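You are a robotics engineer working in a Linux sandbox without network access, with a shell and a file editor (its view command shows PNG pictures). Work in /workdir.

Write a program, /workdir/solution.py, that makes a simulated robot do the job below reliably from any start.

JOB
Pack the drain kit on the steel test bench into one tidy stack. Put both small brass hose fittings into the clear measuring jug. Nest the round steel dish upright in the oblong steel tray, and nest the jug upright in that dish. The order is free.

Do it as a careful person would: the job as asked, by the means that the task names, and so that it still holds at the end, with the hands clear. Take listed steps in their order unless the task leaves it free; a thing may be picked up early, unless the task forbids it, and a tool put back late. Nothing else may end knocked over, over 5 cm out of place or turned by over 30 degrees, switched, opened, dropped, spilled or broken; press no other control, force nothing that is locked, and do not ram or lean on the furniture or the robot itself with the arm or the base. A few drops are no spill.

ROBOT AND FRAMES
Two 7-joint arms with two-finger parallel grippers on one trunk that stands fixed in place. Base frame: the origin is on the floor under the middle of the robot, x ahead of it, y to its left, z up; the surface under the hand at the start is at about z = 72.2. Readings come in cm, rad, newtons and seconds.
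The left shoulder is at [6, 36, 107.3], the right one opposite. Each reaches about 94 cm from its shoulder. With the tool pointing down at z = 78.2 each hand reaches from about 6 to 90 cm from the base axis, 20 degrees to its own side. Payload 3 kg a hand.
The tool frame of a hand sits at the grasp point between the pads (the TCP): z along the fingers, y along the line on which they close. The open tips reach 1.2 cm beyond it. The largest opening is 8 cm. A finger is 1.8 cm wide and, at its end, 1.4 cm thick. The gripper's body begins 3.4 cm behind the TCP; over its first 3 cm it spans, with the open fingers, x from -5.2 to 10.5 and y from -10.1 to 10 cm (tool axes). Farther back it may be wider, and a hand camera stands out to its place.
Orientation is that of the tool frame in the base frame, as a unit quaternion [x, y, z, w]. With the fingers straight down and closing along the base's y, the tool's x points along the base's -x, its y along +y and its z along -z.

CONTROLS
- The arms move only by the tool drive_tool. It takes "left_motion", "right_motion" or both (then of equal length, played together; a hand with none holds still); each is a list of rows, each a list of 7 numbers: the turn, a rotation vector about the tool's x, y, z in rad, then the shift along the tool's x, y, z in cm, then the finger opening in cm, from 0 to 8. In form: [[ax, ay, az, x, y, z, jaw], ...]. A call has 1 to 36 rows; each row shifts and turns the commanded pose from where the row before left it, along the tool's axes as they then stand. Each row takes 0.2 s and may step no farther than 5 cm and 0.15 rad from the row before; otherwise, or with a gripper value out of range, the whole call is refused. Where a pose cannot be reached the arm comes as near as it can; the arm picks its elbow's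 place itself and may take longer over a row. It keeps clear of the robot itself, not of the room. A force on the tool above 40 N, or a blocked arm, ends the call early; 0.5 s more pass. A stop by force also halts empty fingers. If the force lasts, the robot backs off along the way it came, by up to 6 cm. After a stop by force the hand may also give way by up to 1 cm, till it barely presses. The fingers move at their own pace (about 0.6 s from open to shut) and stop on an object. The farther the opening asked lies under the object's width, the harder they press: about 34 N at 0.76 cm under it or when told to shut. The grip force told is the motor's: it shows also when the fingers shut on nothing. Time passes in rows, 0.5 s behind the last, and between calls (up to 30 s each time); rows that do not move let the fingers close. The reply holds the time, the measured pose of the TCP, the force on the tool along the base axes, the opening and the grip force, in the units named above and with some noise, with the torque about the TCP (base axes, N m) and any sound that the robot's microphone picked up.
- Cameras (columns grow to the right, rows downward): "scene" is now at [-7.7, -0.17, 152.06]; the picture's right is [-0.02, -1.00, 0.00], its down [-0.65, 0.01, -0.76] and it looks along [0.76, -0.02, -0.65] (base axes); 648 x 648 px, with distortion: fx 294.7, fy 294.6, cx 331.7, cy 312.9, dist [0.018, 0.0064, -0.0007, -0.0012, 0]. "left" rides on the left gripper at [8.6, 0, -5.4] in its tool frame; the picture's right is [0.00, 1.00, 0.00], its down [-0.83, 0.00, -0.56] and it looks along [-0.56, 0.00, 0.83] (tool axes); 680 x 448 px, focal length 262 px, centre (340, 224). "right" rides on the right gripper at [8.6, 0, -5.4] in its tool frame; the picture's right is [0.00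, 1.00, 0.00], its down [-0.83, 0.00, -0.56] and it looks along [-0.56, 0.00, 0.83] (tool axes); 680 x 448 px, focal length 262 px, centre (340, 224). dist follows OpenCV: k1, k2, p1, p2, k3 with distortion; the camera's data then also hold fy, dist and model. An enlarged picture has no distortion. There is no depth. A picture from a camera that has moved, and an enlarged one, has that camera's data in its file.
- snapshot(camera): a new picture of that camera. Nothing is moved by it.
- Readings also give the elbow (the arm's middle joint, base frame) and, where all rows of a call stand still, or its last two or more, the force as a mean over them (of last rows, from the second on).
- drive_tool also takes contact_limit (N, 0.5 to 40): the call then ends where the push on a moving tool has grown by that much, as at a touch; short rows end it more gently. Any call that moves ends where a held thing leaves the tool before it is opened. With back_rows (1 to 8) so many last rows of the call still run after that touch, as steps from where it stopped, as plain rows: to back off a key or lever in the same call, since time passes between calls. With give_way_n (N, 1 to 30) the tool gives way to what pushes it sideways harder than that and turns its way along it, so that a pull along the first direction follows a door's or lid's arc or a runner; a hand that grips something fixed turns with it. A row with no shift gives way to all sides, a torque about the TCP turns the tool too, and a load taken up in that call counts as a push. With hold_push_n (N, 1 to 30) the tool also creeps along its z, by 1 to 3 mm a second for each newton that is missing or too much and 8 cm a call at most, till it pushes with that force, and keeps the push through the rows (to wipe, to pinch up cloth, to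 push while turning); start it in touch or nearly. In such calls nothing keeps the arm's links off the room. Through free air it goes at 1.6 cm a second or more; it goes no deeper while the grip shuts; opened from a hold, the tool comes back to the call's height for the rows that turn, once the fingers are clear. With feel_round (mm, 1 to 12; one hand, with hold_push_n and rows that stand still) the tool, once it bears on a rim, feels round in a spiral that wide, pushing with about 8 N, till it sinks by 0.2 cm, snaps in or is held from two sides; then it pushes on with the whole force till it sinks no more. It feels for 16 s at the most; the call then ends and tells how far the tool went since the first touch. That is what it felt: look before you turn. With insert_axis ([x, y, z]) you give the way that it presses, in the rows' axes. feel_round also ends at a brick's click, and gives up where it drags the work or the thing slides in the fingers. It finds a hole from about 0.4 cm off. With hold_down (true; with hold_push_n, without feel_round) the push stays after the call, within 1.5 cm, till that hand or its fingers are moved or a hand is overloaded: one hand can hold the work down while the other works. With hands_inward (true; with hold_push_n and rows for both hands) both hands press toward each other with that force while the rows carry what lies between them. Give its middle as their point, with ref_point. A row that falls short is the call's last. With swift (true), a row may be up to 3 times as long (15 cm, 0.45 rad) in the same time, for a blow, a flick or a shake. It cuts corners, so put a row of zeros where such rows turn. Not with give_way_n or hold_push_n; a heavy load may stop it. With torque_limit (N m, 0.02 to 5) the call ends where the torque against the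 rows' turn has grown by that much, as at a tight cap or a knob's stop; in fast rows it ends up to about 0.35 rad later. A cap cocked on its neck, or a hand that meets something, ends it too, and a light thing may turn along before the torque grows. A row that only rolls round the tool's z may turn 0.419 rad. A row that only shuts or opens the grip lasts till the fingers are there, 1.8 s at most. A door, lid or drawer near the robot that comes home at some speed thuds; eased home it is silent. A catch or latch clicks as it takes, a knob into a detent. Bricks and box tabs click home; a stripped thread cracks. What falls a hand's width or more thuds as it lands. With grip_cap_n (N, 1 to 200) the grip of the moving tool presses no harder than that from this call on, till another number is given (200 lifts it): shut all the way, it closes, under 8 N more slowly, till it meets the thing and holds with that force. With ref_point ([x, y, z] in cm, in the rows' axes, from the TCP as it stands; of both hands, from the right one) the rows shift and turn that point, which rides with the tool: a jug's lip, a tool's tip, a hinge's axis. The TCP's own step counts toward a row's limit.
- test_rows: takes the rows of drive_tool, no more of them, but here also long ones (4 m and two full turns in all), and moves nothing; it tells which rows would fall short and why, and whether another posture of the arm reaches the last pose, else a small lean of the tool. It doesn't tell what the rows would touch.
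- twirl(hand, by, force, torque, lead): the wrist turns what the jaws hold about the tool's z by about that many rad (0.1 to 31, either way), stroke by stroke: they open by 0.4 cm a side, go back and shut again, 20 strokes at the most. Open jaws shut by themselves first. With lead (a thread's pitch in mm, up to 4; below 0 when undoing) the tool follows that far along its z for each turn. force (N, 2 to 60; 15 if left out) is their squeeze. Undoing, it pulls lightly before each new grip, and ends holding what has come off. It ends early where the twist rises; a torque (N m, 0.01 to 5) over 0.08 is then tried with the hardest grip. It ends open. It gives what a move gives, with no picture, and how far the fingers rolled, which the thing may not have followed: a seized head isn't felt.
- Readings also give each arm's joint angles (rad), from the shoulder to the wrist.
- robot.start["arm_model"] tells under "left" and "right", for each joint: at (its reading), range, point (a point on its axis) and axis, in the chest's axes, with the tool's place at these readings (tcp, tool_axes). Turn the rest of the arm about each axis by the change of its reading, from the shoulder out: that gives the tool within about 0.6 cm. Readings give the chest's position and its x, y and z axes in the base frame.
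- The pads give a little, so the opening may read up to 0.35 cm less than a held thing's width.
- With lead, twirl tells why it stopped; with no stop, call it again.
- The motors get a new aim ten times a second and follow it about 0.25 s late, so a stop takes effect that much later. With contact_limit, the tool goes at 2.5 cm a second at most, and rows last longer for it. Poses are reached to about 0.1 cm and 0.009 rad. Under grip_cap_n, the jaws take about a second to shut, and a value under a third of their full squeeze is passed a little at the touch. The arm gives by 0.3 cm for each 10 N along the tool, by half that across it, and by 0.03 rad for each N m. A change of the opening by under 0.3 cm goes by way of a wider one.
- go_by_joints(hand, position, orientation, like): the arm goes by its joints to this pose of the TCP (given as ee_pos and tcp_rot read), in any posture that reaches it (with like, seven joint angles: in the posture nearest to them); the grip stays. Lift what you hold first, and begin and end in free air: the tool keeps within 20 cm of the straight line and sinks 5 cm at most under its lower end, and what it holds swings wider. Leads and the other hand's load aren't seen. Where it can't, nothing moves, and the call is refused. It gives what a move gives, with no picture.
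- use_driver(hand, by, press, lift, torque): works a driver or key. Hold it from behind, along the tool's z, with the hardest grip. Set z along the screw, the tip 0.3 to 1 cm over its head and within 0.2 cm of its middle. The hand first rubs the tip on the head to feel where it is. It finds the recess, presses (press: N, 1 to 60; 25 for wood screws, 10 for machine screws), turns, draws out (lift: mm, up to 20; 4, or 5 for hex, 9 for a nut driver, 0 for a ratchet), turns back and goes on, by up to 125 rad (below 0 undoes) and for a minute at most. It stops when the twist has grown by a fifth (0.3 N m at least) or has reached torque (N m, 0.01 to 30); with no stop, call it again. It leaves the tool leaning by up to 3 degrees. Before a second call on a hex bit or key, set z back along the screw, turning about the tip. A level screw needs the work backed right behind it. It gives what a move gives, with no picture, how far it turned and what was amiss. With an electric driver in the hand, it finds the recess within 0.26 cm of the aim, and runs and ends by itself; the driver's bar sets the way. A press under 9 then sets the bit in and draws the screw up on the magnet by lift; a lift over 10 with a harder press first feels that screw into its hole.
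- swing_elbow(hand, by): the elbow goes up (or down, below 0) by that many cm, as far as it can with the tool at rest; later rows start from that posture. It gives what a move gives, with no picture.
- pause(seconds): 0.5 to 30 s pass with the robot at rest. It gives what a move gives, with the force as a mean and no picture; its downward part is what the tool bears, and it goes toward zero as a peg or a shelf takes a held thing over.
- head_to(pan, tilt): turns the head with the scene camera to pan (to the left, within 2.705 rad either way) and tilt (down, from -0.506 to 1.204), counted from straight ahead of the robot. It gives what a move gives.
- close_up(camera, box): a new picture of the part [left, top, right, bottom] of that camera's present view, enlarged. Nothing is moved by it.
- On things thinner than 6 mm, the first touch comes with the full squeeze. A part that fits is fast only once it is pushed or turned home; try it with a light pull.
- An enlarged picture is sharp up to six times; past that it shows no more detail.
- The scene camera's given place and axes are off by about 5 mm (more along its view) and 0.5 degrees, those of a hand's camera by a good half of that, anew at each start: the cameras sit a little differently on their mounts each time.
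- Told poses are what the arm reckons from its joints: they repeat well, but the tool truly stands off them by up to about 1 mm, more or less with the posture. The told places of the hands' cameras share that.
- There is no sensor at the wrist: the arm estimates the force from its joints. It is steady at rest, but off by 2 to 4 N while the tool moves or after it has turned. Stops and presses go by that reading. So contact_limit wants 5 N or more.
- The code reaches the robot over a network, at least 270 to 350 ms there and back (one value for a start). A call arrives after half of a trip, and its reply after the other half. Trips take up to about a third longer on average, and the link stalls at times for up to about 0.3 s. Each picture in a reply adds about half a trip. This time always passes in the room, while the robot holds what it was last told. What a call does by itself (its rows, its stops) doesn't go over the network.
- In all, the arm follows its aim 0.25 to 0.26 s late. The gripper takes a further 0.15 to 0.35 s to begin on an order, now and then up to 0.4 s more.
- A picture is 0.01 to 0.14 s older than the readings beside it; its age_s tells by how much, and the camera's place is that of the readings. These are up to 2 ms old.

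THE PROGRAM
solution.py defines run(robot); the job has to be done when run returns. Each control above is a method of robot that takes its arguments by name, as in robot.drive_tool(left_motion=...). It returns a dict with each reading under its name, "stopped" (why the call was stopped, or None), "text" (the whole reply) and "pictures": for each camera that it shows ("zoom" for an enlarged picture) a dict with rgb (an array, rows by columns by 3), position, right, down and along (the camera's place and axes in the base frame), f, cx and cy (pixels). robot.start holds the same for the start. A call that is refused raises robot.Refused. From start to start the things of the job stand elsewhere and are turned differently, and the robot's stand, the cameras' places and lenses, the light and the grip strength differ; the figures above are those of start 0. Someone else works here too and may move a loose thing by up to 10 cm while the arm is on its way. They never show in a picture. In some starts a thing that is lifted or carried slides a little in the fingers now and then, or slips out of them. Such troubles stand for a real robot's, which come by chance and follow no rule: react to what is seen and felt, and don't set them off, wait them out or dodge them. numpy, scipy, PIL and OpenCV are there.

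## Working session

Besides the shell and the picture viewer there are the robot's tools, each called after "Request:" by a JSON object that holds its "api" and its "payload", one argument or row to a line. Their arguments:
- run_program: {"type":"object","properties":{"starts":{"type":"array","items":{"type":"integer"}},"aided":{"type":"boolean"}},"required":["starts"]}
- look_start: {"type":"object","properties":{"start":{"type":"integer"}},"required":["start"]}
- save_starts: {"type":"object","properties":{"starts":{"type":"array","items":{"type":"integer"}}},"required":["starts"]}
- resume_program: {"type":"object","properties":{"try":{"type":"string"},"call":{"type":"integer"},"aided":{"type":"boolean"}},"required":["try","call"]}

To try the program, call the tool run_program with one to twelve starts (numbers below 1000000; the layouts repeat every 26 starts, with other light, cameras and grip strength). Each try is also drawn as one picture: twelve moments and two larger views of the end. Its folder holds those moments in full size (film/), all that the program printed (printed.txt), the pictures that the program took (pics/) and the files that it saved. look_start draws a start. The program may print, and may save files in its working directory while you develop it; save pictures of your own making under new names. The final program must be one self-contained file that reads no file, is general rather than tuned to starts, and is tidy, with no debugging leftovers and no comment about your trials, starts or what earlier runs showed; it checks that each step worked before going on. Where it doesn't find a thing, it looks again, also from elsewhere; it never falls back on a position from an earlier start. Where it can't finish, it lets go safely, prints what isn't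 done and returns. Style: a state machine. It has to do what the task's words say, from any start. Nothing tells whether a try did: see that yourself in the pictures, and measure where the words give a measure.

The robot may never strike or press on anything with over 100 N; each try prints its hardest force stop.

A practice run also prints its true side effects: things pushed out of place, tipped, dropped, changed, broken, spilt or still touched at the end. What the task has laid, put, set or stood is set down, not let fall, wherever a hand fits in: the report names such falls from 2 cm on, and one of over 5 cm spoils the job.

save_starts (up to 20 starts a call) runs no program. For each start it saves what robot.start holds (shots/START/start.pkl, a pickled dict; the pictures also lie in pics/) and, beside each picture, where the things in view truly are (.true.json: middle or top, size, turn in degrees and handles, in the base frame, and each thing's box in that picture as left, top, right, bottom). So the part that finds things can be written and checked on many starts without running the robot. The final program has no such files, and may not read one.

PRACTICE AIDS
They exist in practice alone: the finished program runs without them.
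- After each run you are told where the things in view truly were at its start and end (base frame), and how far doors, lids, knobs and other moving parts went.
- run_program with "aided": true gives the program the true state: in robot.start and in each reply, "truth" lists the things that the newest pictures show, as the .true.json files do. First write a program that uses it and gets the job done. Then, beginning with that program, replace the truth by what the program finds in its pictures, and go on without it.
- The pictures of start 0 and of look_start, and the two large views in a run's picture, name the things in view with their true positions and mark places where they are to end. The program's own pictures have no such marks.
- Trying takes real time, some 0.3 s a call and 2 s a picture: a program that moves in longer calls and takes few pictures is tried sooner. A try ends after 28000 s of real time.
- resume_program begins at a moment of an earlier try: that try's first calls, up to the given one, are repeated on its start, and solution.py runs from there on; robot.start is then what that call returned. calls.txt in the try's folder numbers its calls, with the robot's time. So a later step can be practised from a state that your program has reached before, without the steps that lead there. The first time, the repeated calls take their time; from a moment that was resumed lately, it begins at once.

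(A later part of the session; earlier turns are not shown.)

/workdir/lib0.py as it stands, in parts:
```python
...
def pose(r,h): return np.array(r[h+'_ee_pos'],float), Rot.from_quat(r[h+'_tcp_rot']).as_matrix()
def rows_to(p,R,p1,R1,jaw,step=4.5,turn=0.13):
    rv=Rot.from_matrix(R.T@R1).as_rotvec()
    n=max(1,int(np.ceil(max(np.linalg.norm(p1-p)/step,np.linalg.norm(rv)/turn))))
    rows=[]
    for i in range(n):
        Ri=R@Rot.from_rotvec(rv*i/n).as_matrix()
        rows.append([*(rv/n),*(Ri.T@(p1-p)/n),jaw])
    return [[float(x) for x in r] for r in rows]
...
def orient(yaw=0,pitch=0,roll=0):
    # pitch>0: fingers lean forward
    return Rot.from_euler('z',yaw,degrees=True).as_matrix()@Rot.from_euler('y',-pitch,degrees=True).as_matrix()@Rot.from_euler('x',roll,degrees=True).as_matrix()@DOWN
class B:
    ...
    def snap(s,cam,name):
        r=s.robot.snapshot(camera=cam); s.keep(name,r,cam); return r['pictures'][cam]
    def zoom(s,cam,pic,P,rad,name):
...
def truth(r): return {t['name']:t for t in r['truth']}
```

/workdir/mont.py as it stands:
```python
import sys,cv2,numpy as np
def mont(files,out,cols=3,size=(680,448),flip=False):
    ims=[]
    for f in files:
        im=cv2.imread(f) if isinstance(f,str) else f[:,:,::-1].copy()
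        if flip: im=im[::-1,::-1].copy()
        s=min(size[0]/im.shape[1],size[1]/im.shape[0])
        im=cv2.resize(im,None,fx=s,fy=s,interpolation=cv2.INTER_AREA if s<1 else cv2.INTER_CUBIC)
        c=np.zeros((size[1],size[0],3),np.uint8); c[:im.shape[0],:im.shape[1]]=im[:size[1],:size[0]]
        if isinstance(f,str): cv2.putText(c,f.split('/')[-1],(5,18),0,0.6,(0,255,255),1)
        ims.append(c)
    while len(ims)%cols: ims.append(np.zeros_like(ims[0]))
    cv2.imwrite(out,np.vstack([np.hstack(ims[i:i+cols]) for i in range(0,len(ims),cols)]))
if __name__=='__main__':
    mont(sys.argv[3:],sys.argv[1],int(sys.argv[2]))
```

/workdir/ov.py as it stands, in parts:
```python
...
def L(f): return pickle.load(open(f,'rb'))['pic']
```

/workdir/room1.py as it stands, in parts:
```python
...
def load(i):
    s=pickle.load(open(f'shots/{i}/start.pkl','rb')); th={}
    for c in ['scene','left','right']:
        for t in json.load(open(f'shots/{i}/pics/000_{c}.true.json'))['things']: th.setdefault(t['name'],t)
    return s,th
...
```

View /workdir/start0/pics/000_scene.png

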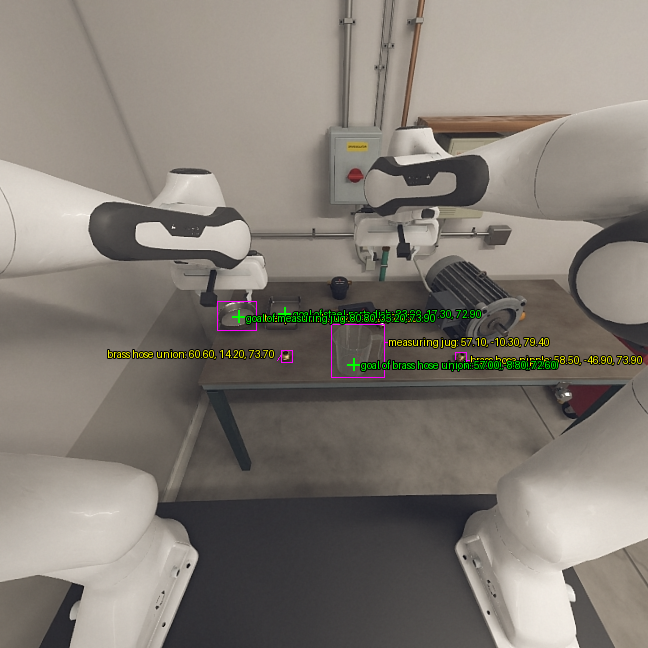

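```bash
cd /workdir; cat runs/009_start23/printed.txt | cut -c1-220 | head -60; python3 - <<'E'
import pickle
s=pickle.load(open('shots/0/start.pkl','rb'))
for k,v in s.items():
    if k not in('pictures',): print(k,v if k!='text' else '')
E
```

```text
go left [47.9  7.1 88.9] err [-0.05 -0.03  0.03] 0.002 None F [1.7, 0.9, 1.5] gap 6.0 0.1 pics [] t 2.6
go left [47.9  7.1 74.9] err [0.09 0.08 0.03] 0.002 None F [-0.4, -0.7, 0.7] gap 6.0 0.1 pics [] t 5.4
go left [47.9  7.1 74.9] err [-0.09  0.    0.02] 0.004 None F [0.5, 0.5, 0.7] gap 3.33 20.9 pics [] t 7.1
go left [47.9  7.1 92.9] err [-0.06  0.05 -0.04] 0.004 None F [0.8, -0.9, -1.0] gap 3.33 21.3 pics [] t 8.9
go left [ 47.9 -15.3  94.2] err [-0.03 -0.13  0.12] 0.006 None F [0.0, 1.0, 1.1] gap 3.33 20.6 pics [] t 10.8
go left [ 47.9 -15.3  84.2] err [ 0.09  0.11 -0.02] 0.006 None F [0.5, -0.3, 0.1] gap 3.33 20.5 pics [] t 13.0
go left [ 47.9 -15.3  84.2] err [ 0.    0.02 -0.03] 0.006 None F [1.5, -0.9, 0.7] gap 4.05 0.1 pics [] t 14.5
go left [ 47.9 -15.3  96.2] err [-0.09 -0.02 -0.02] 0.007 None F [0.9, -0.3, 1.0] gap 4.05 0.1 pics [] t 15.9
go right [ 50. -20. 115.] err [ 5.72 -2.58 -2.96] 0.337 None F [-2.0, 1.1, 2.3] gap 8.0 0.1 pics [] t 17.2
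go left [46.8 29.6 94.8] err [-0.25  0.01 -0.09] 0.006 None F [-0.2, -0.8, 2.7] gap 3.04 0.1 pics [] t 20.0
go left [49.8 33.  75.3] err [0.05 0.06 0.1 ] 0.004 None F [-0.9, -2.2, 1.5] gap 3.04 0.0 pics [] t 23.7
go left [49.8 33.  75.3] err [ 0.04 -0.    0.15] 0.014 None F [0.5, -1.6, 3.7] gap 0.62 21.3 pics [] t 25.2
go left [49.8 33.  83.3] err [-0.08  0.16 -0.23] 0.014 None F [-0.8, -0.8, -2.7] gap 0.46 21.0 pics [] t 27.2
go left [49.8 33.  83.3] err [ 0.08 -0.02  0.02] 0.005 None F [1.0, 1.3, -3.2] gap 0.46 21.0 pics [] t 28.4
    steel parts dish {'centre': [54.3, 38.2, 82.3], 'yaw': 49.0, 'tilt': 0, 'foot_top_z': [80.1, 84.4]}
go left [69.2 21.2 79.6] err [-12.81   7.69   2.42] 1.383 stopped in row 8 (left hand): the held thing left the tool; the commanded pose is now the measured one F [1.4, -0.6, 3.6] gap 0.0 15.2 pics [] t 31.2
go left [70.6  7.1 85.3] err [ 0.01 -0.01  0.08] 0.008 None F [0.0, 0.1, 4.0] gap 0.0 15.1 pics [] t 34.8
go left [70.6  7.1 83.9] err [-0.04 -0.1   0.05] 0.006 None F [1.0, -1.9, 4.9] gap 0.0 15.2 pics [] t 37.2
    steel parts dish {'centre': [57.2, 36.5, 74.3], 'yaw': 39.0, 'tilt': 0, 'foot_top_z': [72.2, 76.4]}
    drip tray {'top': [71.4, 14.7, 72.6], 'yaw': -123.0}
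go left [70.6  7.1 86.3] err [0.   0.06 0.05] 0.01 None F [1.4, -1.7, 5.0] gap 0.0 14.7 pics [] t 39.2
go left [67.8 20.5 79.6] err [ 0.03 -0.04 -0.09] 0.011 None F [0.8, -1.5, 3.5] gap 0.0 14.8 pics [] t 41.4
go left [82.  -1.3 82.8] err [ 0.12  0.08 -0.12] 0.007 None F [0.9, -0.3, 3.5] gap 0.0 14.8 pics [] t 44.5
go left [82.  -1.3 81.4] err [ 0.1  -0.01  0.1 ] 0.004 None F [0.6, -0.9, 5.2] gap 0.0 15.0 pics [] t 46.7
    steel parts dish {'centre': [57.2, 36.5, 74.3], 'yaw': 39.0, 'tilt': 0, 'foot_top_z': [72.2, 76.4]}
    drip tray {'top': [71.4, 14.7, 72.6], 'yaw': -123.0}
go left [82.  -1.3 83.8] err [ 0.03 -0.01 -0.02] 0.006 None F [0.0, -1.6, 2.3] gap 0.0 15.0 pics [] t 48.7
go left [67.1 20.1 79.6] err [-0.06 -0.05 -0.01] 0.008 None F [-1.0, -0.2, 6.7] gap 0.0 15.5 pics [] t 52.4
go left [81.3 -1.8 82.9] err [0.14 0.26 0.02] 0.005 None F [0.1, -1.0, 3.8] gap 0.0 14.6 pics [] t 55.0
go left [81.3 -1.8 81.5] err [ 0.01 -0.12  0.05] 0.004 None F [-0.4, -1.3, 4.8] gap 0.0 14.4 pics [] t 57.4
    steel parts dish {'centre': [57.2, 36.5, 74.3], 'yaw': 39.0, 'tilt': 0, 'foot_top_z': [72.2, 76.4]}
    drip tray {'top': [71.4, 14.7, 72.6], 'yaw': -123.0}
go left [81.3 -1.8 83.9] err [-0.05 -0.03  0.  ] 0.003 None F [0.1, -0.7, 3.6] gap 0.0 14.9 pics [] t 59.5
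go left [66.6 19.6 79.6] err [0.   0.06 0.11] 0.007 None F [1.6, -0.7, 3.2] gap 0.0 15.4 pics [] t 62.7
go left [80.8 -2.2 83. ] err [ 0.1   0.04 -0.15] 0.01 None F [-2.3, 0.4, 3.7] gap 0.0 15.3 pics [] t 65.2
go left [80.8 -2.2 81.6] err [0.08 0.02 0.  ] 0.009 None F [-1.9, -0.1, 3.9] gap 0.0 14.9 pics [] t 67.4
    steel parts dish {'centre': [57.2, 36.5, 74.3], 'yaw': 39.0, 'tilt': 0, 'foot_top_z': [72.2, 76.4]}
    drip tray {'top': [71.4, 14.7, 72.6], 'yaw': -123.0}
go left [80.8 -2.2 84. ] err [-0.03  0.12  0.01] 0.004 None F [1.4, -1.6, 3.5] gap 0.0 15.1 pics [] t 70.1
go left [66.  19.  79.6] err [0.04 0.04 0.01] 0.008 None F [0.2, -3.5, 3.5] gap 0.0 14.9 pics [] t 73.2
go left [80.3 -2.8 82.9] err [-0.09 -0.16 -0.18] 0.007 None F [-2.6, -1.0, 2.2] gap 0.0 14.9 pics [] t 75.8
go left [80.3 -2.8 81.5] err [0.08 0.12 0.1 ] 0.003 None F [1.9, 1.1, 2.6] gap 0.0 14.5 pics [] t 78.1
    steel parts dish {'centre': [57.2, 36.5, 74.3], 'yaw': 39.0, 'tilt': 0, 'foot_top_z': [72.2, 76.4]}
    drip tray {'top': [71.4, 14.7, 72.6], 'yaw': -123.0}
go left [80.3 -2.8 83.9] err [-0.02 -0.01 -0.04] 0.007 None F [-1.3, -1.2, 2.2] gap 0.0 15.1 pics [] t 80.0
go left [65.6 18.4 79.6] err [ 0.03 -0.01 -0.12] 0.008 None F [0.2, -2.1, 3.2] gap 0.0 14.8 pics [] t 83.1
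go left [79.8 -3.4 82.8] err [ 0.04  0.13 -0.05] 0.007 None F [-0.6, 0.4, 3.8] gap 0.0 14.6 pics [] t 85.6
go left [79.8 -3.4 81.4] err [ 0.09 -0.12  0.03] 0.005 None F [-0.7, -0.2, 4.4] gap 0.0 14.9 pics [] t 87.8
    steel parts dish {'centre': [57.2, 36.5, 74.3], 'yaw': 39.0, 'tilt': 0, 'foot_top_z': [72.2, 76.4]}
    drip tray {'top': [71.4, 14.7, 72.6], 'yaw': -123.0}
go left [79.8 -3.4 83.8] err [-0.07  0.02 -0.07] 0.009 None F [0.1, -0.6, 2.1] gap 0.0 15.5 pics [] t 89.8
go left [65.2 17.8 79.6] err [-0.04 -0.07  0.05] 0.01 None F [0.3, -2.4, 3.8] gap 0.0 15.4 pics [] t 92.8
go left [79.4 -4.1 83. ] err [ 0.18  0.25 -0.25] 0.007 None F [-0.3, -1.7, 2.8] gap 0.0 15.0 pics [] t 96.0
go left [79.4 -4.1 81.6] err [ 0.01 -0.15  0.07] 0.003 None F [-0.1, -2.9, 2.5] gap 0.0 15.1 pics [] t 98.8
    steel parts dish {'centre': [57.2, 36.5, 74.3], 'yaw': 39.0, 'tilt': 0, 'foot_top_z': [72.2, 76.4]}
    drip tray {'top': [71.4, 14.7, 72.6], 'yaw': -123.0}
go left [79.4 -4.1 84. ] err [-0.05  0.06 -0.04] 0.003 None F [-0.7, 0.6, 3.0] gap 0.0 14.6 pics [] t 100.7
go left [64.9 17.  79.6] err [-0.05 -0.13  0.  ] 0.004 None F [0.3, -1.2, 3.5] gap 0.0 14.9 pics [] t 103.8
go left [79.1 -4.9 82.9] err [ 0.05  0.06 -0.13] 0.002 None F [0.1, -1.7, 4.6] gap 0.0 15.1 pics [] t 106.5
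go left [79.1 -4.9 81.5] err [0.02 0.06 0.06] 0.002 None F [-0.6, -2.1, 4.9] gap 0.0 14.9 pics [] t 108.8
stopped None
text 
t 0.0
left_ee_pos [48.37, 23.69, 108.9]
left_tcp_rot [0.0, 1.0, 0.0, 0.0]
left_contact_force [0.0, 0.0, 0.0]
left_torque [0.0, 0.0, 0.0]
left_finger_gap 8.01
left_grip_force 0.1
left_joint angles [0.14, -0.337, 0.134, 2.381, 0.049, 1.098, 0.243]
left_elbow [3.12, 35.32, 139.8]
right_ee_pos [59.09, -17.28, 114.03]
right_tcp_rot [0.0, 1.0, 0.0, 0.0]
right_contact_force [0.0, 0.0, 0.0]
right_torque [0.0, 0.0, 0.0]
right_finger_gap 8.01
right_grip_force 0.0
right_joint angles [0.262, 0.007, 0.077, 1.881, -0.002, 1.255, 0.339]
right_elbow [13.99, -33.16, 138.79]
chest position [0.01, 0.0, 107.31]
chest axes [[1.0, -0.0002, 0.0], [0.0002, 1.0, 0.0], [0.0, 0.0, 1.0]]
head pan, tilt [-0.021, 0.714]
arm_model {'left': {'at': [0.13875, -0.33772, 0.13352, 2.38045, 0.04957, 1.09729, 0.24243], 'range': [[-2.86234, 2.86234], [-1.72788, 1.72788], [-2.86234, 2.86234], [0.10472, 3.03687], [-2.86234, 2.86234], [-0.57596, 3.12414], [-3.64774, 2.07694]], 'point': [[6.0, 36.0, 0.0], [6.0, 36.0, 0.0], [-4.37, 37.45, 29.82], [3.12, 35.29, 32.52], [39.84, 25.8, 22.32], [39.84, 25.8, 22.32], [48.37, 23.69, 11.61]], 'axis': [[0.0, 0.0, -1.0], [0.1383, 0.9904, 0.0], [0.3281, -0.0458, -0.9435], [0.2616, 0.9642, 0.0441], [-0.8636, 0.2134, 0.4567], [0.2399, 0.9708, 0.0], [0.0007, -0.0002, 1.0]], 'slides': [False, False, False, False, False, False, False], 'tcp': [48.37, 23.69, 1.61], 'tool_axes': [[-1.0, -0.0002, 0.0007], [-0.0002, 1.0, 0.0002], [-0.0007, 0.0002, -1.0]]}, 'right': {'at': [0.26215, 0.00646, 0.07732, 1.88059, -0.00087, 1.25524, 0.33894], 'range': [[-2.86234, 2.86234], [-1.72788, 1.72788], [-2.86234, 2.86234], [0.10472, 3.03687], [-2.86234, 2.86234], [-0.57596, 3.12414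], [-3.64774, 2.07694]], 'point': [[6.0, -36.0, 0.0], [6.0, -36.0, 0.0], [6.2, -35.95, 31.6], [13.98, -33.2, 31.55], [50.81, -20.19, 27.44], [50.81, -20.19, 27.44], [59.1, -17.26, 16.74]], 'axis': [[0.0, 0.0, 1.0], [-0.2592, 0.9658, 0.0], [0.0062, 0.0017, 1.0], [-0.3331, 0.9429, 0.0005], [0.8961, 0.3167, -0.3111], [-0.3333, 0.9428, -0.0004], [-0.0005, -0.0006, -1.0]], 'slides': [False, False, False, False, False, False, False], 'tcp': [59.09, -17.27, 6.74], 'tool_axes': [[-1.0, -0.0009, 0.0005], [-0.0009, 1.0, -0.0006], [-0.0005, -0.0006, -1.0]]}}
```

```bash
cd /workdir; cat > exp4.py <<'E'
def Rz(d): return Rot.from_euler('z',d,degrees=True).as_matrix()
D='steel parts dish'; TR='drip tray'; J='measuring jug'; U='brass hose union'; N='brass hose nipple'
KN={}
def show(b,names,cam='left',tag=''):
    r=b.robot.snapshot(camera=cam); T=truth(r); KN.update(T)
    print('  ',tag,' | '.join(n[-5:]+' '+' '.join(str(v) for k,v in T[n].items() if k in('centre','yaw','tilt','foot_top_z','top')) for n in names if n in T))
    return KN
def go(b,h,p1,R1=None,jaw=8,step=4.5,turn=0.13,**kw):
    p,R=pose(b.r,h)
    if R1 is None: R1=R
    p1=np.array(p1,float)
    rows=rows_to(p,R,p1,R1,jaw,step,turn)
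    for i in range(0,len(rows),36):
        b.r=b.robot.drive_tool(**{h+'_motion':rows[i:i+36]},**kw)
        if b.r['stopped']: print('STOP',b.r['stopped']); break
    p,R=pose(b.r,h)
    if np.linalg.norm(p-p1)>0.5: print('short',p1.round(1),(p-p1).round(1))
    if b.r['stopped'] and 'left the tool' in b.r['stopped']: raise SystemExit
def F(b,h='left'): return f"F{b.r[h+'_contact_force']} gap {b.r[h+'_finger_gap']} {b.r[h+'_grip_force']}"
def run(robot):
    try: main(robot)
    except SystemExit: pass
def main(robot):
    b=B(robot)
    T=truth(robot.start); KN.update(T)
    dish=np.array(T[D]['centre']); tray=np.array(T[TR]['top']); jug=np.array(T['jug']['top'])
    for h,n,y0 in(('left',U,90),('right',N,0)):
        un=np.array(T[n]['centre'])
        R=orient(-60 if h=='left' else -22)
        R=orient(0 if h=='left' else -22)
        g=np.array([*un[:2],74.9])
        if h=='left': R=orient(-60)
        go(b,h,g+[0,0,22],R,jaw=6)
        go(b,h,g,R,jaw=5,step=1.5)
        go(b,h,g,R,jaw=0); print(F(b,h))
        go(b,h,g+[0,0,20],R,jaw=0)
        g=np.array([*jug[:2],84.2])
        go(b,h,g+[0,0,10],R,jaw=0)
        go(b,h,g,R,jaw=0,step=1.5)
        go(b,h,g,R,jaw=4)
        go(b,h,g+[0,0,12],R,jaw=4)
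        go(b,h,[50,35 if h=='left' else -45,110],orient())
    show(b,[U,N,'jug'],'scene')
    az=180; sg=1
    u=Rz(az)@[1,0,0]
    R=orient(az+90*sg,0,13*sg)
    g=np.array([*dish[:2],75.3])+6.9*u
    go(b,'left',g-R[:,2]*15,R,jaw=3)
    go(b,'left',g,R,jaw=3,step=1.5)
    go(b,'left',g,R,jaw=0); print(F(b))
    show(b,[D],tag='pinched')
    go(b,'left',g+[0,0,6],R,jaw=0,step=1.0)
    show(b,[D],tag='lifted')
    R=orient(az+90*sg,0,20*sg)
    go(b,'left',g+[0,0,6],R,jaw=0)
    T=show(b,[D],tag='rolled')
    p,R=pose(b.r,'left')
    off=p-np.array(T[D]['centre'])
    turn=8
    for dt in [0,-4,-8,-13,-17,-21,-26,-39,-13]:
        R2=Rz(turn+dt)@R
        tray=np.array(T[TR]['top'])
        g2=np.array([*tray[:2],79.0])+Rz(turn+dt)@off
        go(b,'left',g2,R2,jaw=0,step=1.5,turn=0.06)
        T=show(b,[D],tag=f'dt {dt} above')
        p,_=pose(b.r,'left')
        g2=p+[*(tray-T[D]['centre'])[:2],79.0-T[D]['centre'][2]]
        go(b,'left',g2-[0,0,1],R2,jaw=0)
        go(b,'left',g2-[0,0,2.5],R2,jaw=0,step=0.2)
        T=show(b,[D,TR],tag=F(b))
        if dt==-39: last=True
        if not(dt==-13 and 'last' in locals()): go(b,'left',g2,R2,jaw=0,step=1)
    p,R=pose(b.r,'left')
    go(b,'left',p,R,jaw=1.6)
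    T=show(b,[D,TR],tag='open')
    go(b,'left',p-R[:,2]*3,R,jaw=1.6,step=0.5)
    go(b,'left',p+[-3,0,18],R,jaw=1.6)
    T=show(b,[D,TR],tag='away')
    az=150; u=Rz(az)@[1,0,0]
    R=orient(az+90,0,4)
    g=np.array([*jug[:2],84.8])+5.7*u
    go(b,'left',g+[0,0,12],R,jaw=3); b.snap('left','j0')
    go(b,'left',g,R,jaw=3,step=1.5)
    go(b,'left',g,R,jaw=0)
    show(b,[U,N,J,'jug'],tag=F(b)); b.snap('left','j1')
    go(b,'left',g+[0,0,7],R,jaw=0,step=1.0)
    T=show(b,[U,N,J,'jug'],tag=F(b)); b.snap('left','j2')
    b.r=robot.pause(seconds=5); T=show(b,[J,'jug'],tag=F(b))
    tilt=T[J]['tilt']
    go(b,'left',g+[0,0,7],orient(az+90,0,4+tilt),jaw=0,step=1.0)
    T=show(b,[U,N,J,'jug'],tag=F(b))
    p,R=pose(b.r,'left')
    off=p-T['jug']['top']
    R=Rz(30)@R
    g2=np.array([*T[D]['centre'][:2],81.0])+Rz(30)@off
    go(b,'left',g2,R,jaw=0,step=2.0)
    T=show(b,[J,D,'jug','parts dish'],tag=F(b)); b.snap('left','j3')
    g2=g2+[*(np.array(T[D]['centre'])-T['jug']['top'])[:2],0]
    go(b,'left',g2-[0,0,2],R,jaw=0,step=1)
    for dz in [3.6,4.0,4.4,4.8]:
        go(b,'left',g2-[0,0,dz],R,jaw=0,step=0.2)
        T=show(b,[J,D,'jug'],tag=F(b))
    p,R=pose(b.r,'left')
    go(b,'left',p,R,jaw=2.5)
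    T=show(b,[J,D,'jug'],tag='open')
    go(b,'left',p+[0,0,10],R,jaw=2.5,step=1)
    b.snap('left','j4')
    go(b,'left',[40,45,110],orient(),jaw=8)
    T=show(b,[J,D,'jug','drip tray'],tag='away')
    robot.pause(seconds=30)
    T=show(b,[J,D,'jug','drip tray'],tag='30s')
    b.zoom('scene',robot.start['pictures']['scene'],tray+[0,0,8],16,'end')
E
cat lib0.py exp4.py > solution.py
```

```text
(no output)
```

Request:
{"api": "run_program", "payload": {
  "starts": [13],
  "aided": true
}}

```text
start 13: the program ran to its end; ended at 11 s after 5 calls; force stops 0; side effects: none; picture: runs/010_start13/film.png
truly, at the start (base frame, cm): brass hose nipple middle [60.1, -34.0, 73.9], turned -142.0 degrees; jug top [60.7, -11.3, 72.6], turned 98.0 degrees; brass hose union middle [61.2, 22.4, 73.7], turned -180.0 degrees; steel parts dish middle [85.7, 40.0, 74.3], turned 103.0 degrees; drip tray top [61.7, 33.9, 72.6], turned 98.0 degrees; measuring jug middle [60.5, -9.9, 79.4], turned 98.0 degrees; parts dish top [85.7, 40.0, 73.6], turned 103.0 degrees; motor shaft middle [62.8, -54.4, 83.5], turned to 0.0 degrees (shut 0.0, open 360.0)
truly, at the end (base frame, cm): brass hose nipple middle [60.1, -34.0, 73.9], turned -142.0 degrees; jug top [60.7, -11.3, 72.6], turned 98.0 degrees; brass hose union middle [67.6, 19.7, 73.7], turned -48.0 degrees; steel parts dish middle [85.7, 40.0, 74.3], turned 103.0 degrees; drip tray top [61.7, 33.9, 72.6], turned 98.0 degrees; measuring jug middle [60.5, -9.9, 79.4], turned 98.0 degrees; parts dish top [85.7, 40.0, 73.6], turned 103.0 degrees; steel drip tray middle [61.7, 33.9, 73.9], turned 98.0 degrees; black spray gun middle [80.3, -3.1, 73.8], turned -80.0 degrees; motor shaft middle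 [62.8, -54.4, 83.5], turned to 0.0 degrees (shut 0.0, open 360.0); black filter housing middle [97.0, 2.3, 76.6], turned -90.0 degrees
truly, parts that move: motor shaft turns from 0 (shut) to 360 (open) degrees: 0 at the start, 0 to 0 on the way, 0 at the end
F[0.6, -1.8, -1.5] gap 3.31 43.0
STOP stopped in row 1 (left hand): the held thing left the tool; the commanded pose is now the measured one
short [ 60.7 -11.3  94.2] [ 0.5 33.6  0.7]
```

```bash
cd /workdir; python3 - <<'E'
s=open('exp4.py').read()
s=s.replace("in b.r['stopped']: raise SystemExit","in b.r['stopped']: raise Lost")
s=s.replace("def run(robot):\n    try: main(robot)\n    except SystemExit: pass","class Lost(Exception): pass\ndef run(robot):\n    try: main(robot)\n    except Lost: pass")
a=s.index("    for h,n,y0 in"); z=s.index("    show(b,[U,N,'jug'],'scene')")
s=s[:a]+'''    for h,n,y0 in(('left',U,-60),('right',N,-22)):
      for k in range(3):
       try:
        un=np.array(KN[n]['centre'])
        R=orient(y0+(KN[n]['yaw']-y0+30)%60-30)
        g=np.array([*un[:2],74.9])
        go(b,h,g+[0,0,16],R,jaw=6)
        show(b,[n],h); g=np.array([*KN[n]['centre'][:2],74.9])
        go(b,h,g+[0,0,8],R,jaw=6)
        go(b,h,g,R,jaw=5,step=1.5)
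        go(b,h,g,R,jaw=0); print(F(b,h))
        go(b,h,g+[0,0,16],R,jaw=0)
        g=np.array([*jug[:2],84.2])
        go(b,h,g+[0,0,7],R,jaw=0)
        go(b,h,g,R,jaw=0,step=1.5)
        go(b,h,g,R,jaw=4)
        go(b,h,g+[0,0,12],R,jaw=4)
        go(b,h,[50,35 if h=='left' else -45,110],orient())
        break
       except Lost:
        go(b,h,[50,35 if h=='left' else -45,110],orient()); show(b,[n],h)
'''+s[z:]
open('exp4.py','w').write(s)
E
cat lib0.py exp4.py > solution.py
```

```text
(no output)
```

Request:
{"api": "run_program", "payload": {
  "starts": [13],
  "aided": true
}}

```text
start 13: the program ran to its end; ended at 225 s after 132 calls; force stops 0; side effects: none; picture: runs/011_start13/film.png
truly, at the start (base frame, cm): brass hose nipple middle [60.1, -34.0, 73.9], turned -142.0 degrees; jug top [60.7, -11.3, 72.6], turned 98.0 degrees; brass hose union middle [61.2, 22.4, 73.7], turned -180.0 degrees; steel parts dish middle [85.7, 40.0, 74.3], turned 103.0 degrees; drip tray top [61.7, 33.9, 72.6], turned 98.0 degrees; measuring jug middle [60.5, -9.9, 79.4], turned 98.0 degrees; parts dish top [85.7, 40.0, 73.6], turned 103.0 degrees; motor shaft middle [62.8, -54.4, 83.5], turned to 0.0 degrees (shut 0.0, open 360.0)
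truly, at the end (base frame, cm): brass hose nipple middle [59.0, 35.0, 78.1], turned -102.0 degrees; jug top [62.1, 34.1, 76.3], turned 132.0 degrees; brass hose union middle [64.3, 33.6, 78.0], turned -142.0 degrees; steel parts dish middle [61.8, 34.1, 76.6], turned 100.0 degrees; drip tray top [61.7, 34.1, 72.6], turned 98.0 degrees; measuring jug middle [61.1, 35.3, 83.2], turned 132.0 degrees; parts dish top [61.8, 34.1, 75.9], turned 100.0 degrees; motor shaft middle [62.8, -54.4, 83.5], turned to 0.0 degrees (shut 0.0, open 360.0); steel drip tray middle [61.7, 34.1, 73.9], turned 98.0 degrees
truly, parts that move: motor shaft turns from 0 (shut) to 360 (open) degrees: 0 at the start, 0 to 0 on the way, 0 at the end
1, 76.6] 100.0 1 [74.4, 78.9] |  tray [61.7, 34.1, 72.6] 98.0
   away  dish [61.8, 34.1, 76.6] 100.0 1 [74.4, 78.9] |  tray [61.7, 34.1, 72.6] 98.0
   F[0.7, -2.0, -3.7] gap 0.43 42.9 union [62.3, -12.9, 74.2] -171.0 108 [71.4, 77.1] | ipple [58.3, -9.1, 74.3] -132.0 180 [72.6, 76.1] | g jug [60.3, -9.9, 79.4] 102.0 0 [72.2, 86.7] | jug [60.6, -11.3, 72.6] 102.0
   F[0.9, -2.0, -8.8] gap 0.43 43.3 union [62.3, -12.8, 81.2] -171.0 107 [78.3, 84.1] | ipple [58.3, -9.0, 81.4] -132.0 180 [79.6, 83.1] | g jug [60.3, -9.9, 86.4] 103.0 0 [79.1, 93.8] | jug [60.6, -11.3, 79.6] 103.0
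   F[0.7, -2.0, -8.5] gap 0.43 42.2 g jug [60.3, -9.8, 86.4] 103.0 0 [79.1, 93.8] | jug [60.6, -11.3, 79.6] 103.0
   F[0.8, -1.9, -8.4] gap 0.43 42.9 union [62.2, -12.8, 81.3] -171.0 107 [78.4, 84.2] | ipple [58.3, -9.0, 81.4] -132.0 180 [79.7, 83.2] | g jug [60.3, -9.9, 86.5] 102.0 0 [79.2, 93.9] | jug [60.6, -11.2, 79.7] 102.0
   F[0.6, -3.7, -6.7] gap 0.43 43.3 g jug [60.6, 35.1, 87.7] 132.0 1 [80.3, 95.1] |  dish [61.8, 34.1, 76.6] 100.0 1 [74.4, 78.9] | jug [61.6, 34.0, 80.8] 132.0 |  dish [61.8, 34.1, 75.9] 100.0
   F[0.1, -0.7, -5.0] gap 0.43 43.5 g jug [61.1, 35.3, 84.3] 132.0 1 [76.9, 91.6] |  dish [61.8, 34.1, 76.6] 100.0 1 [74.4, 78.9] | jug [62.0, 34.3, 77.4] 132.0
   F[1.3, -0.9, -5.6] gap 0.43 43.1 g jug [61.1, 35.3, 83.8] 132.0 1 [76.5, 91.2] |  dish [61.8, 34.1, 76.6] 100.0 1 [74.4, 78.9] | jug [62.0, 34.3, 77.0] 132.0
   F[0.8, -0.6, -5.3] gap 0.43 43.1 g jug [61.1, 35.2, 83.4] 132.0 1 [76.0, 90.7] |  dish [61.8, 34.1, 76.6] 100.0 1 [74.4, 78.9] | jug [62.0, 34.1, 76.5] 132.0
   F[-1.0, -0.6, 0.6] gap 0.43 43.6 g jug [61.1, 35.2, 83.2] 132.0 0 [76.0, 90.5] |  dish [61.8, 34.1, 76.6] 100.0 0 [74.5, 78.8] | jug [62.1, 34.1, 76.4] 132.0
   open g jug [61.1, 35.3, 83.2] 132.0 0 [75.8, 90.5] |  dish [61.8, 34.1, 76.6] 100.0 0 [74.5, 78.8] | jug [62.1, 34.1, 76.3] 132.0
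   away g jug [61.1, 35.3, 83.2] 132.0 0 [75.8, 90.5] |  dish [61.8, 34.1, 76.6] 100.0 0 [74.5, 78.8] | jug [62.1, 34.1, 76.3] 132.0 |  tray [61.7, 34.1, 72.6] 98.0
   30s g jug [61.1, 35.3, 83.2] 132.0 0 [75.8, 90.5] |  dish [61.8, 34.1, 76.6] 100.0 0 [74.5, 78.8] | jug [62.1, 34.1, 76.3] 132.0 |  tray [61.7, 34.1, 72.6] 98.0
zoom end [205, 220, 304, 319] {'position': array([ -8.65,   0.92, 150.57]), 'right': array([ 0.1181, -0.993 ,  0.    ]), 'down': array([-0.7746, -0.0922, -0.6257]), 'along': array([ 0.6214,  0.0739, -0.78  ]), 'f': 2047.5, 'cx': 828.0, 'cy': 608.0, 'age_s': 0.043, 'rgb': (648, 648, 3)}
```

```bash
cd /workdir; cut -c1-200 runs/011_start13/printed.txt | head -40
```

```text
    union [61.2, 22.4, 73.7] -180.0 0 [72.2, 75.2]
F[1.4, -2.1, -0.9] gap 3.31 42.2
STOP stopped in row 1 (left hand): the held thing left the tool; the commanded pose is now the measured one
short [ 60.7 -11.3  91.2] [ 0.5 33.6 -0.3]
    union [61.2, 22.6, 73.7] -180.0 0 [72.2, 75.2]
    union [61.2, 22.6, 73.7] -180.0 0 [72.2, 75.2]
F[1.4, -2.7, -1.0] gap 3.31 43.3
short [ 60.7 -11.3  91.2] [ 0.1  5.1 -0. ]
short [ 60.7 -11.3  84.2] [0.1 5.  6.8]
short [ 60.7 -11.3  84.2] [0.1 5.  6.8]
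short [ 60.7 -11.3  96.2] [ 0.1  5.  -5.2]
    ipple [60.1, -34.0, 73.9] -142.0 0 [72.2, 75.7]
F[0.8, -0.2, 1.8] gap 2.96 43.0
    union [62.8, -13.8, 74.2] -174.0 108 [71.4, 77.1] | ipple [58.9, -9.6, 74.3] -133.0 180 [72.6, 76.1] | jug [60.9, -12.0, 72.6] 98.0
F[2.4, -0.8, 0.6] gap 0.52 42.3
   pinched  dish [85.8, 40.0, 74.4] 104.0 2 [72.1, 76.8]
   lifted  dish [85.5, 40.3, 78.9] 105.0 8 [75.6, 82.2]
   rolled  dish [85.7, 40.1, 80.3] 104.0 1 [78.1, 82.5]
   dt 0 above  dish [61.7, 33.8, 79.0] 113.0 1 [76.8, 81.2]
   F[3.3, -0.3, -2.7] gap 0.46 42.9  dish [61.7, 33.9, 76.6] 112.0 1 [74.3, 78.9] |  tray [61.7, 33.9, 72.6] 98.0
   dt -4 above  dish [61.7, 33.8, 79.1] 109.0 1 [76.9, 81.4]
   F[1.2, -2.1, -3.3] gap 0.46 43.0  dish [61.7, 33.9, 76.6] 108.0 1 [74.4, 78.8] |  tray [61.7, 33.9, 72.6] 98.0
   dt -8 above  dish [61.7, 33.8, 79.1] 105.0 0 [76.9, 81.2]
   F[3.1, -1.0, -2.6] gap 0.46 43.7  dish [61.7, 33.8, 76.6] 104.0 1 [74.3, 78.9] |  tray [61.7, 33.9, 72.6] 98.0
   dt -13 above  dish [61.8, 33.9, 79.2] 99.0 1 [77.0, 81.3]
   F[-0.2, -1.5, -0.1] gap 0.46 43.2  dish [61.7, 33.9, 76.6] 99.0 1 [74.4, 78.9] |  tray [61.7, 34.0, 72.6] 98.0
   dt -17 above  dish [61.7, 33.9, 79.1] 95.0 1 [77.0, 81.3]
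   F[1.4, -2.5, -3.6] gap 0.46 43.2  dish [61.8, 34.0, 76.7] 96.0 0 [74.5, 78.8] |  tray [61.7, 34.0, 72.6] 98.0
   dt -21 above  dish [61.7, 34.0, 79.1] 91.0 1 [76.8, 81.3]
   F[0.5, -2.2, -0.9] gap 0.46 42.3  dish [61.8, 34.0, 76.6] 91.0 1 [74.4, 78.8] |  tray [61.7, 34.0, 72.6] 98.0
   dt -26 above  dish [61.8, 33.9, 79.2] 86.0 1 [77.0, 81.4]
   F[1.6, -2.5, -2.4] gap 0.46 43.7  dish [61.8, 34.0, 76.6] 87.0 1 [74.4, 78.8] |  tray [61.7, 34.1, 72.6] 98.0
   dt -39 above  dish [61.7, 34.0, 79.1] 73.0 1 [76.9, 81.3]
   F[2.5, -3.5, -1.0] gap 0.46 42.7  dish [61.7, 34.0, 76.6] 73.0 1 [74.4, 78.9] |  tray [61.7, 34.1, 72.6] 98.0
   dt -13 above  dish [61.7, 34.0, 79.0] 99.0 1 [76.8, 81.3]
   F[-0.2, -1.3, -3.6] gap 0.46 42.8  dish [61.8, 34.1, 76.6] 100.0 1 [74.4, 78.9] |  tray [61.7, 34.1, 72.6] 98.0
   open  dish [61.8, 34.1, 76.6] 100.0 1 [74.4, 78.9] |  tray [61.7, 34.1, 72.6] 98.0
   away  dish [61.8, 34.1, 76.6] 100.0 1 [74.4, 78.9] |  tray [61.7, 34.1, 72.6] 98.0
   F[0.7, -2.0, -3.7] gap 0.43 42.9 union [62.3, -12.9, 74.2] -171.0 108 [71.4, 77.1] | ipple [58.3, -9.1, 74.3] -132.0 180 [72.6, 76.1] | g jug [60.3, -9.9, 79.4] 102.0 0 [72.2, 86.7] | jug [60.6, -1
   F[0.9, -2.0, -8.8] gap 0.43 43.3 union [62.3, -12.8, 81.2] -171.0 107 [78.3, 84.1] | ipple [58.3, -9.0, 81.4] -132.0 180 [79.6, 83.1] | g jug [60.3, -9.9, 86.4] 103.0 0 [79.1, 93.8] | jug [60.6, -1
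```

View /workdir/runs/011_start13/film.png

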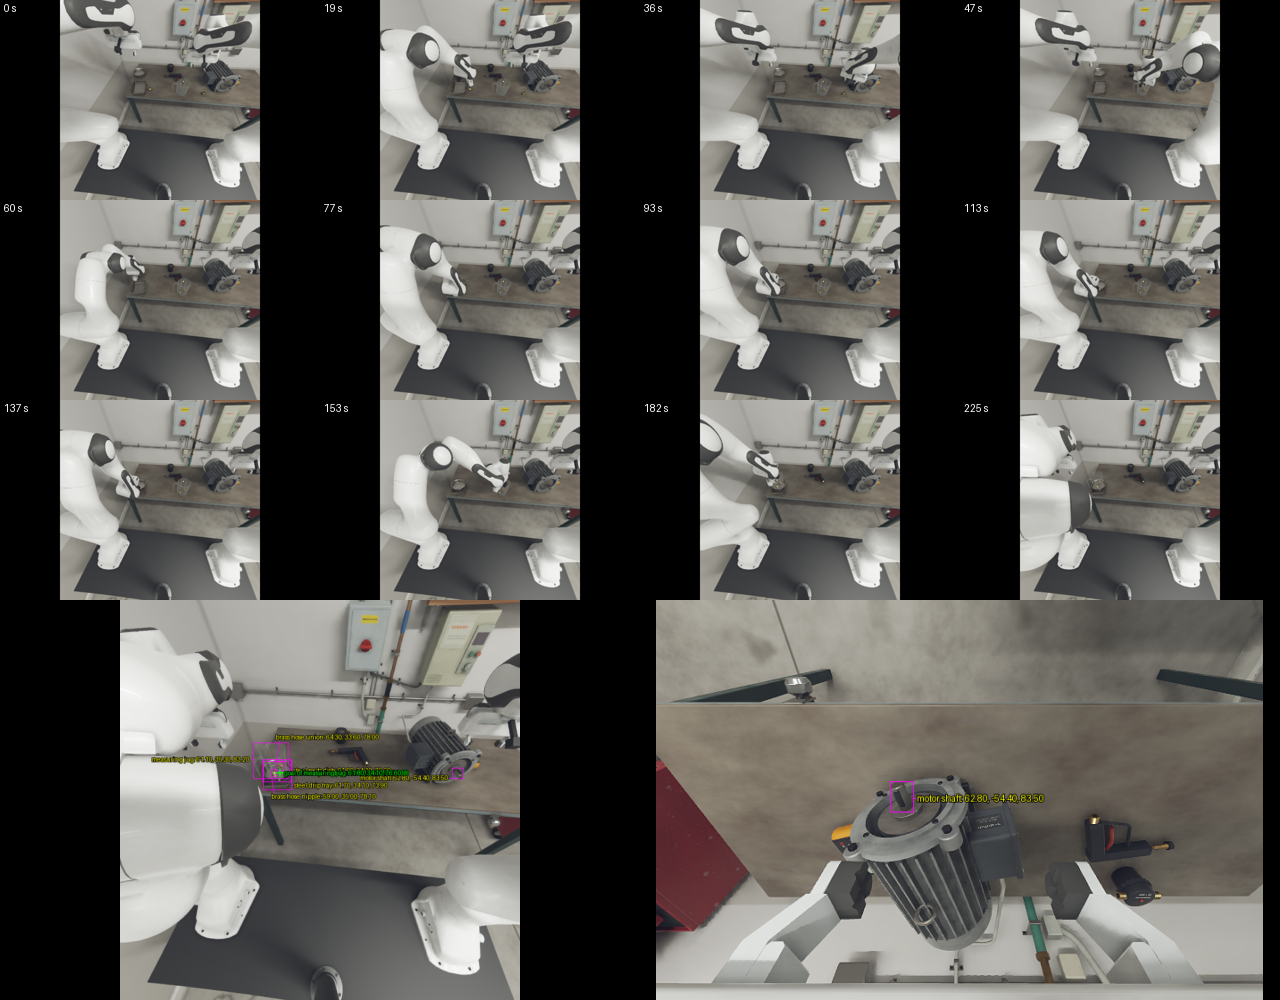

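```bash
cd /workdir; ls runs/003_start18/*.pkl; python3 - <<'E'
from ov import *
from mont import mont
d='runs/003_start18/'
ims=[L(d+n+'.pkl')['rgb'][::-1,::-1] for n in ['z_dish1','z_dish2','z_tray1','z_tray2','z_jug1','z_jug2']]
mont(ims,'v/a.png',2)
d='runs/011_start13/'
ims=[L(d+n+'.pkl')['rgb'][::-1,::-1] for n in ['j0','j1','j2','j3','j4']]+[L(d+'end.pkl')['rgb']]
mont(ims,'v/b.png',2)
E
```

```text
runs/003_start18/l1.pkl
runs/003_start18/l2.pkl
runs/003_start18/l3.pkl
runs/003_start18/r1.pkl
runs/003_start18/r2.pkl
runs/003_start18/r3.pkl
runs/003_start18/s_dish.pkl
runs/003_start18/s_jug.pkl
runs/003_start18/s_tray.pkl
runs/003_start18/z_dish1.pkl
runs/003_start18/z_dish2.pkl
runs/003_start18/z_jug1.pkl
runs/003_start18/z_jug2.pkl
runs/003_start18/z_ni.pkl
runs/003_start18/z_tray1.pkl
runs/003_start18/z_tray2.pkl
runs/003_start18/z_un.pkl
```

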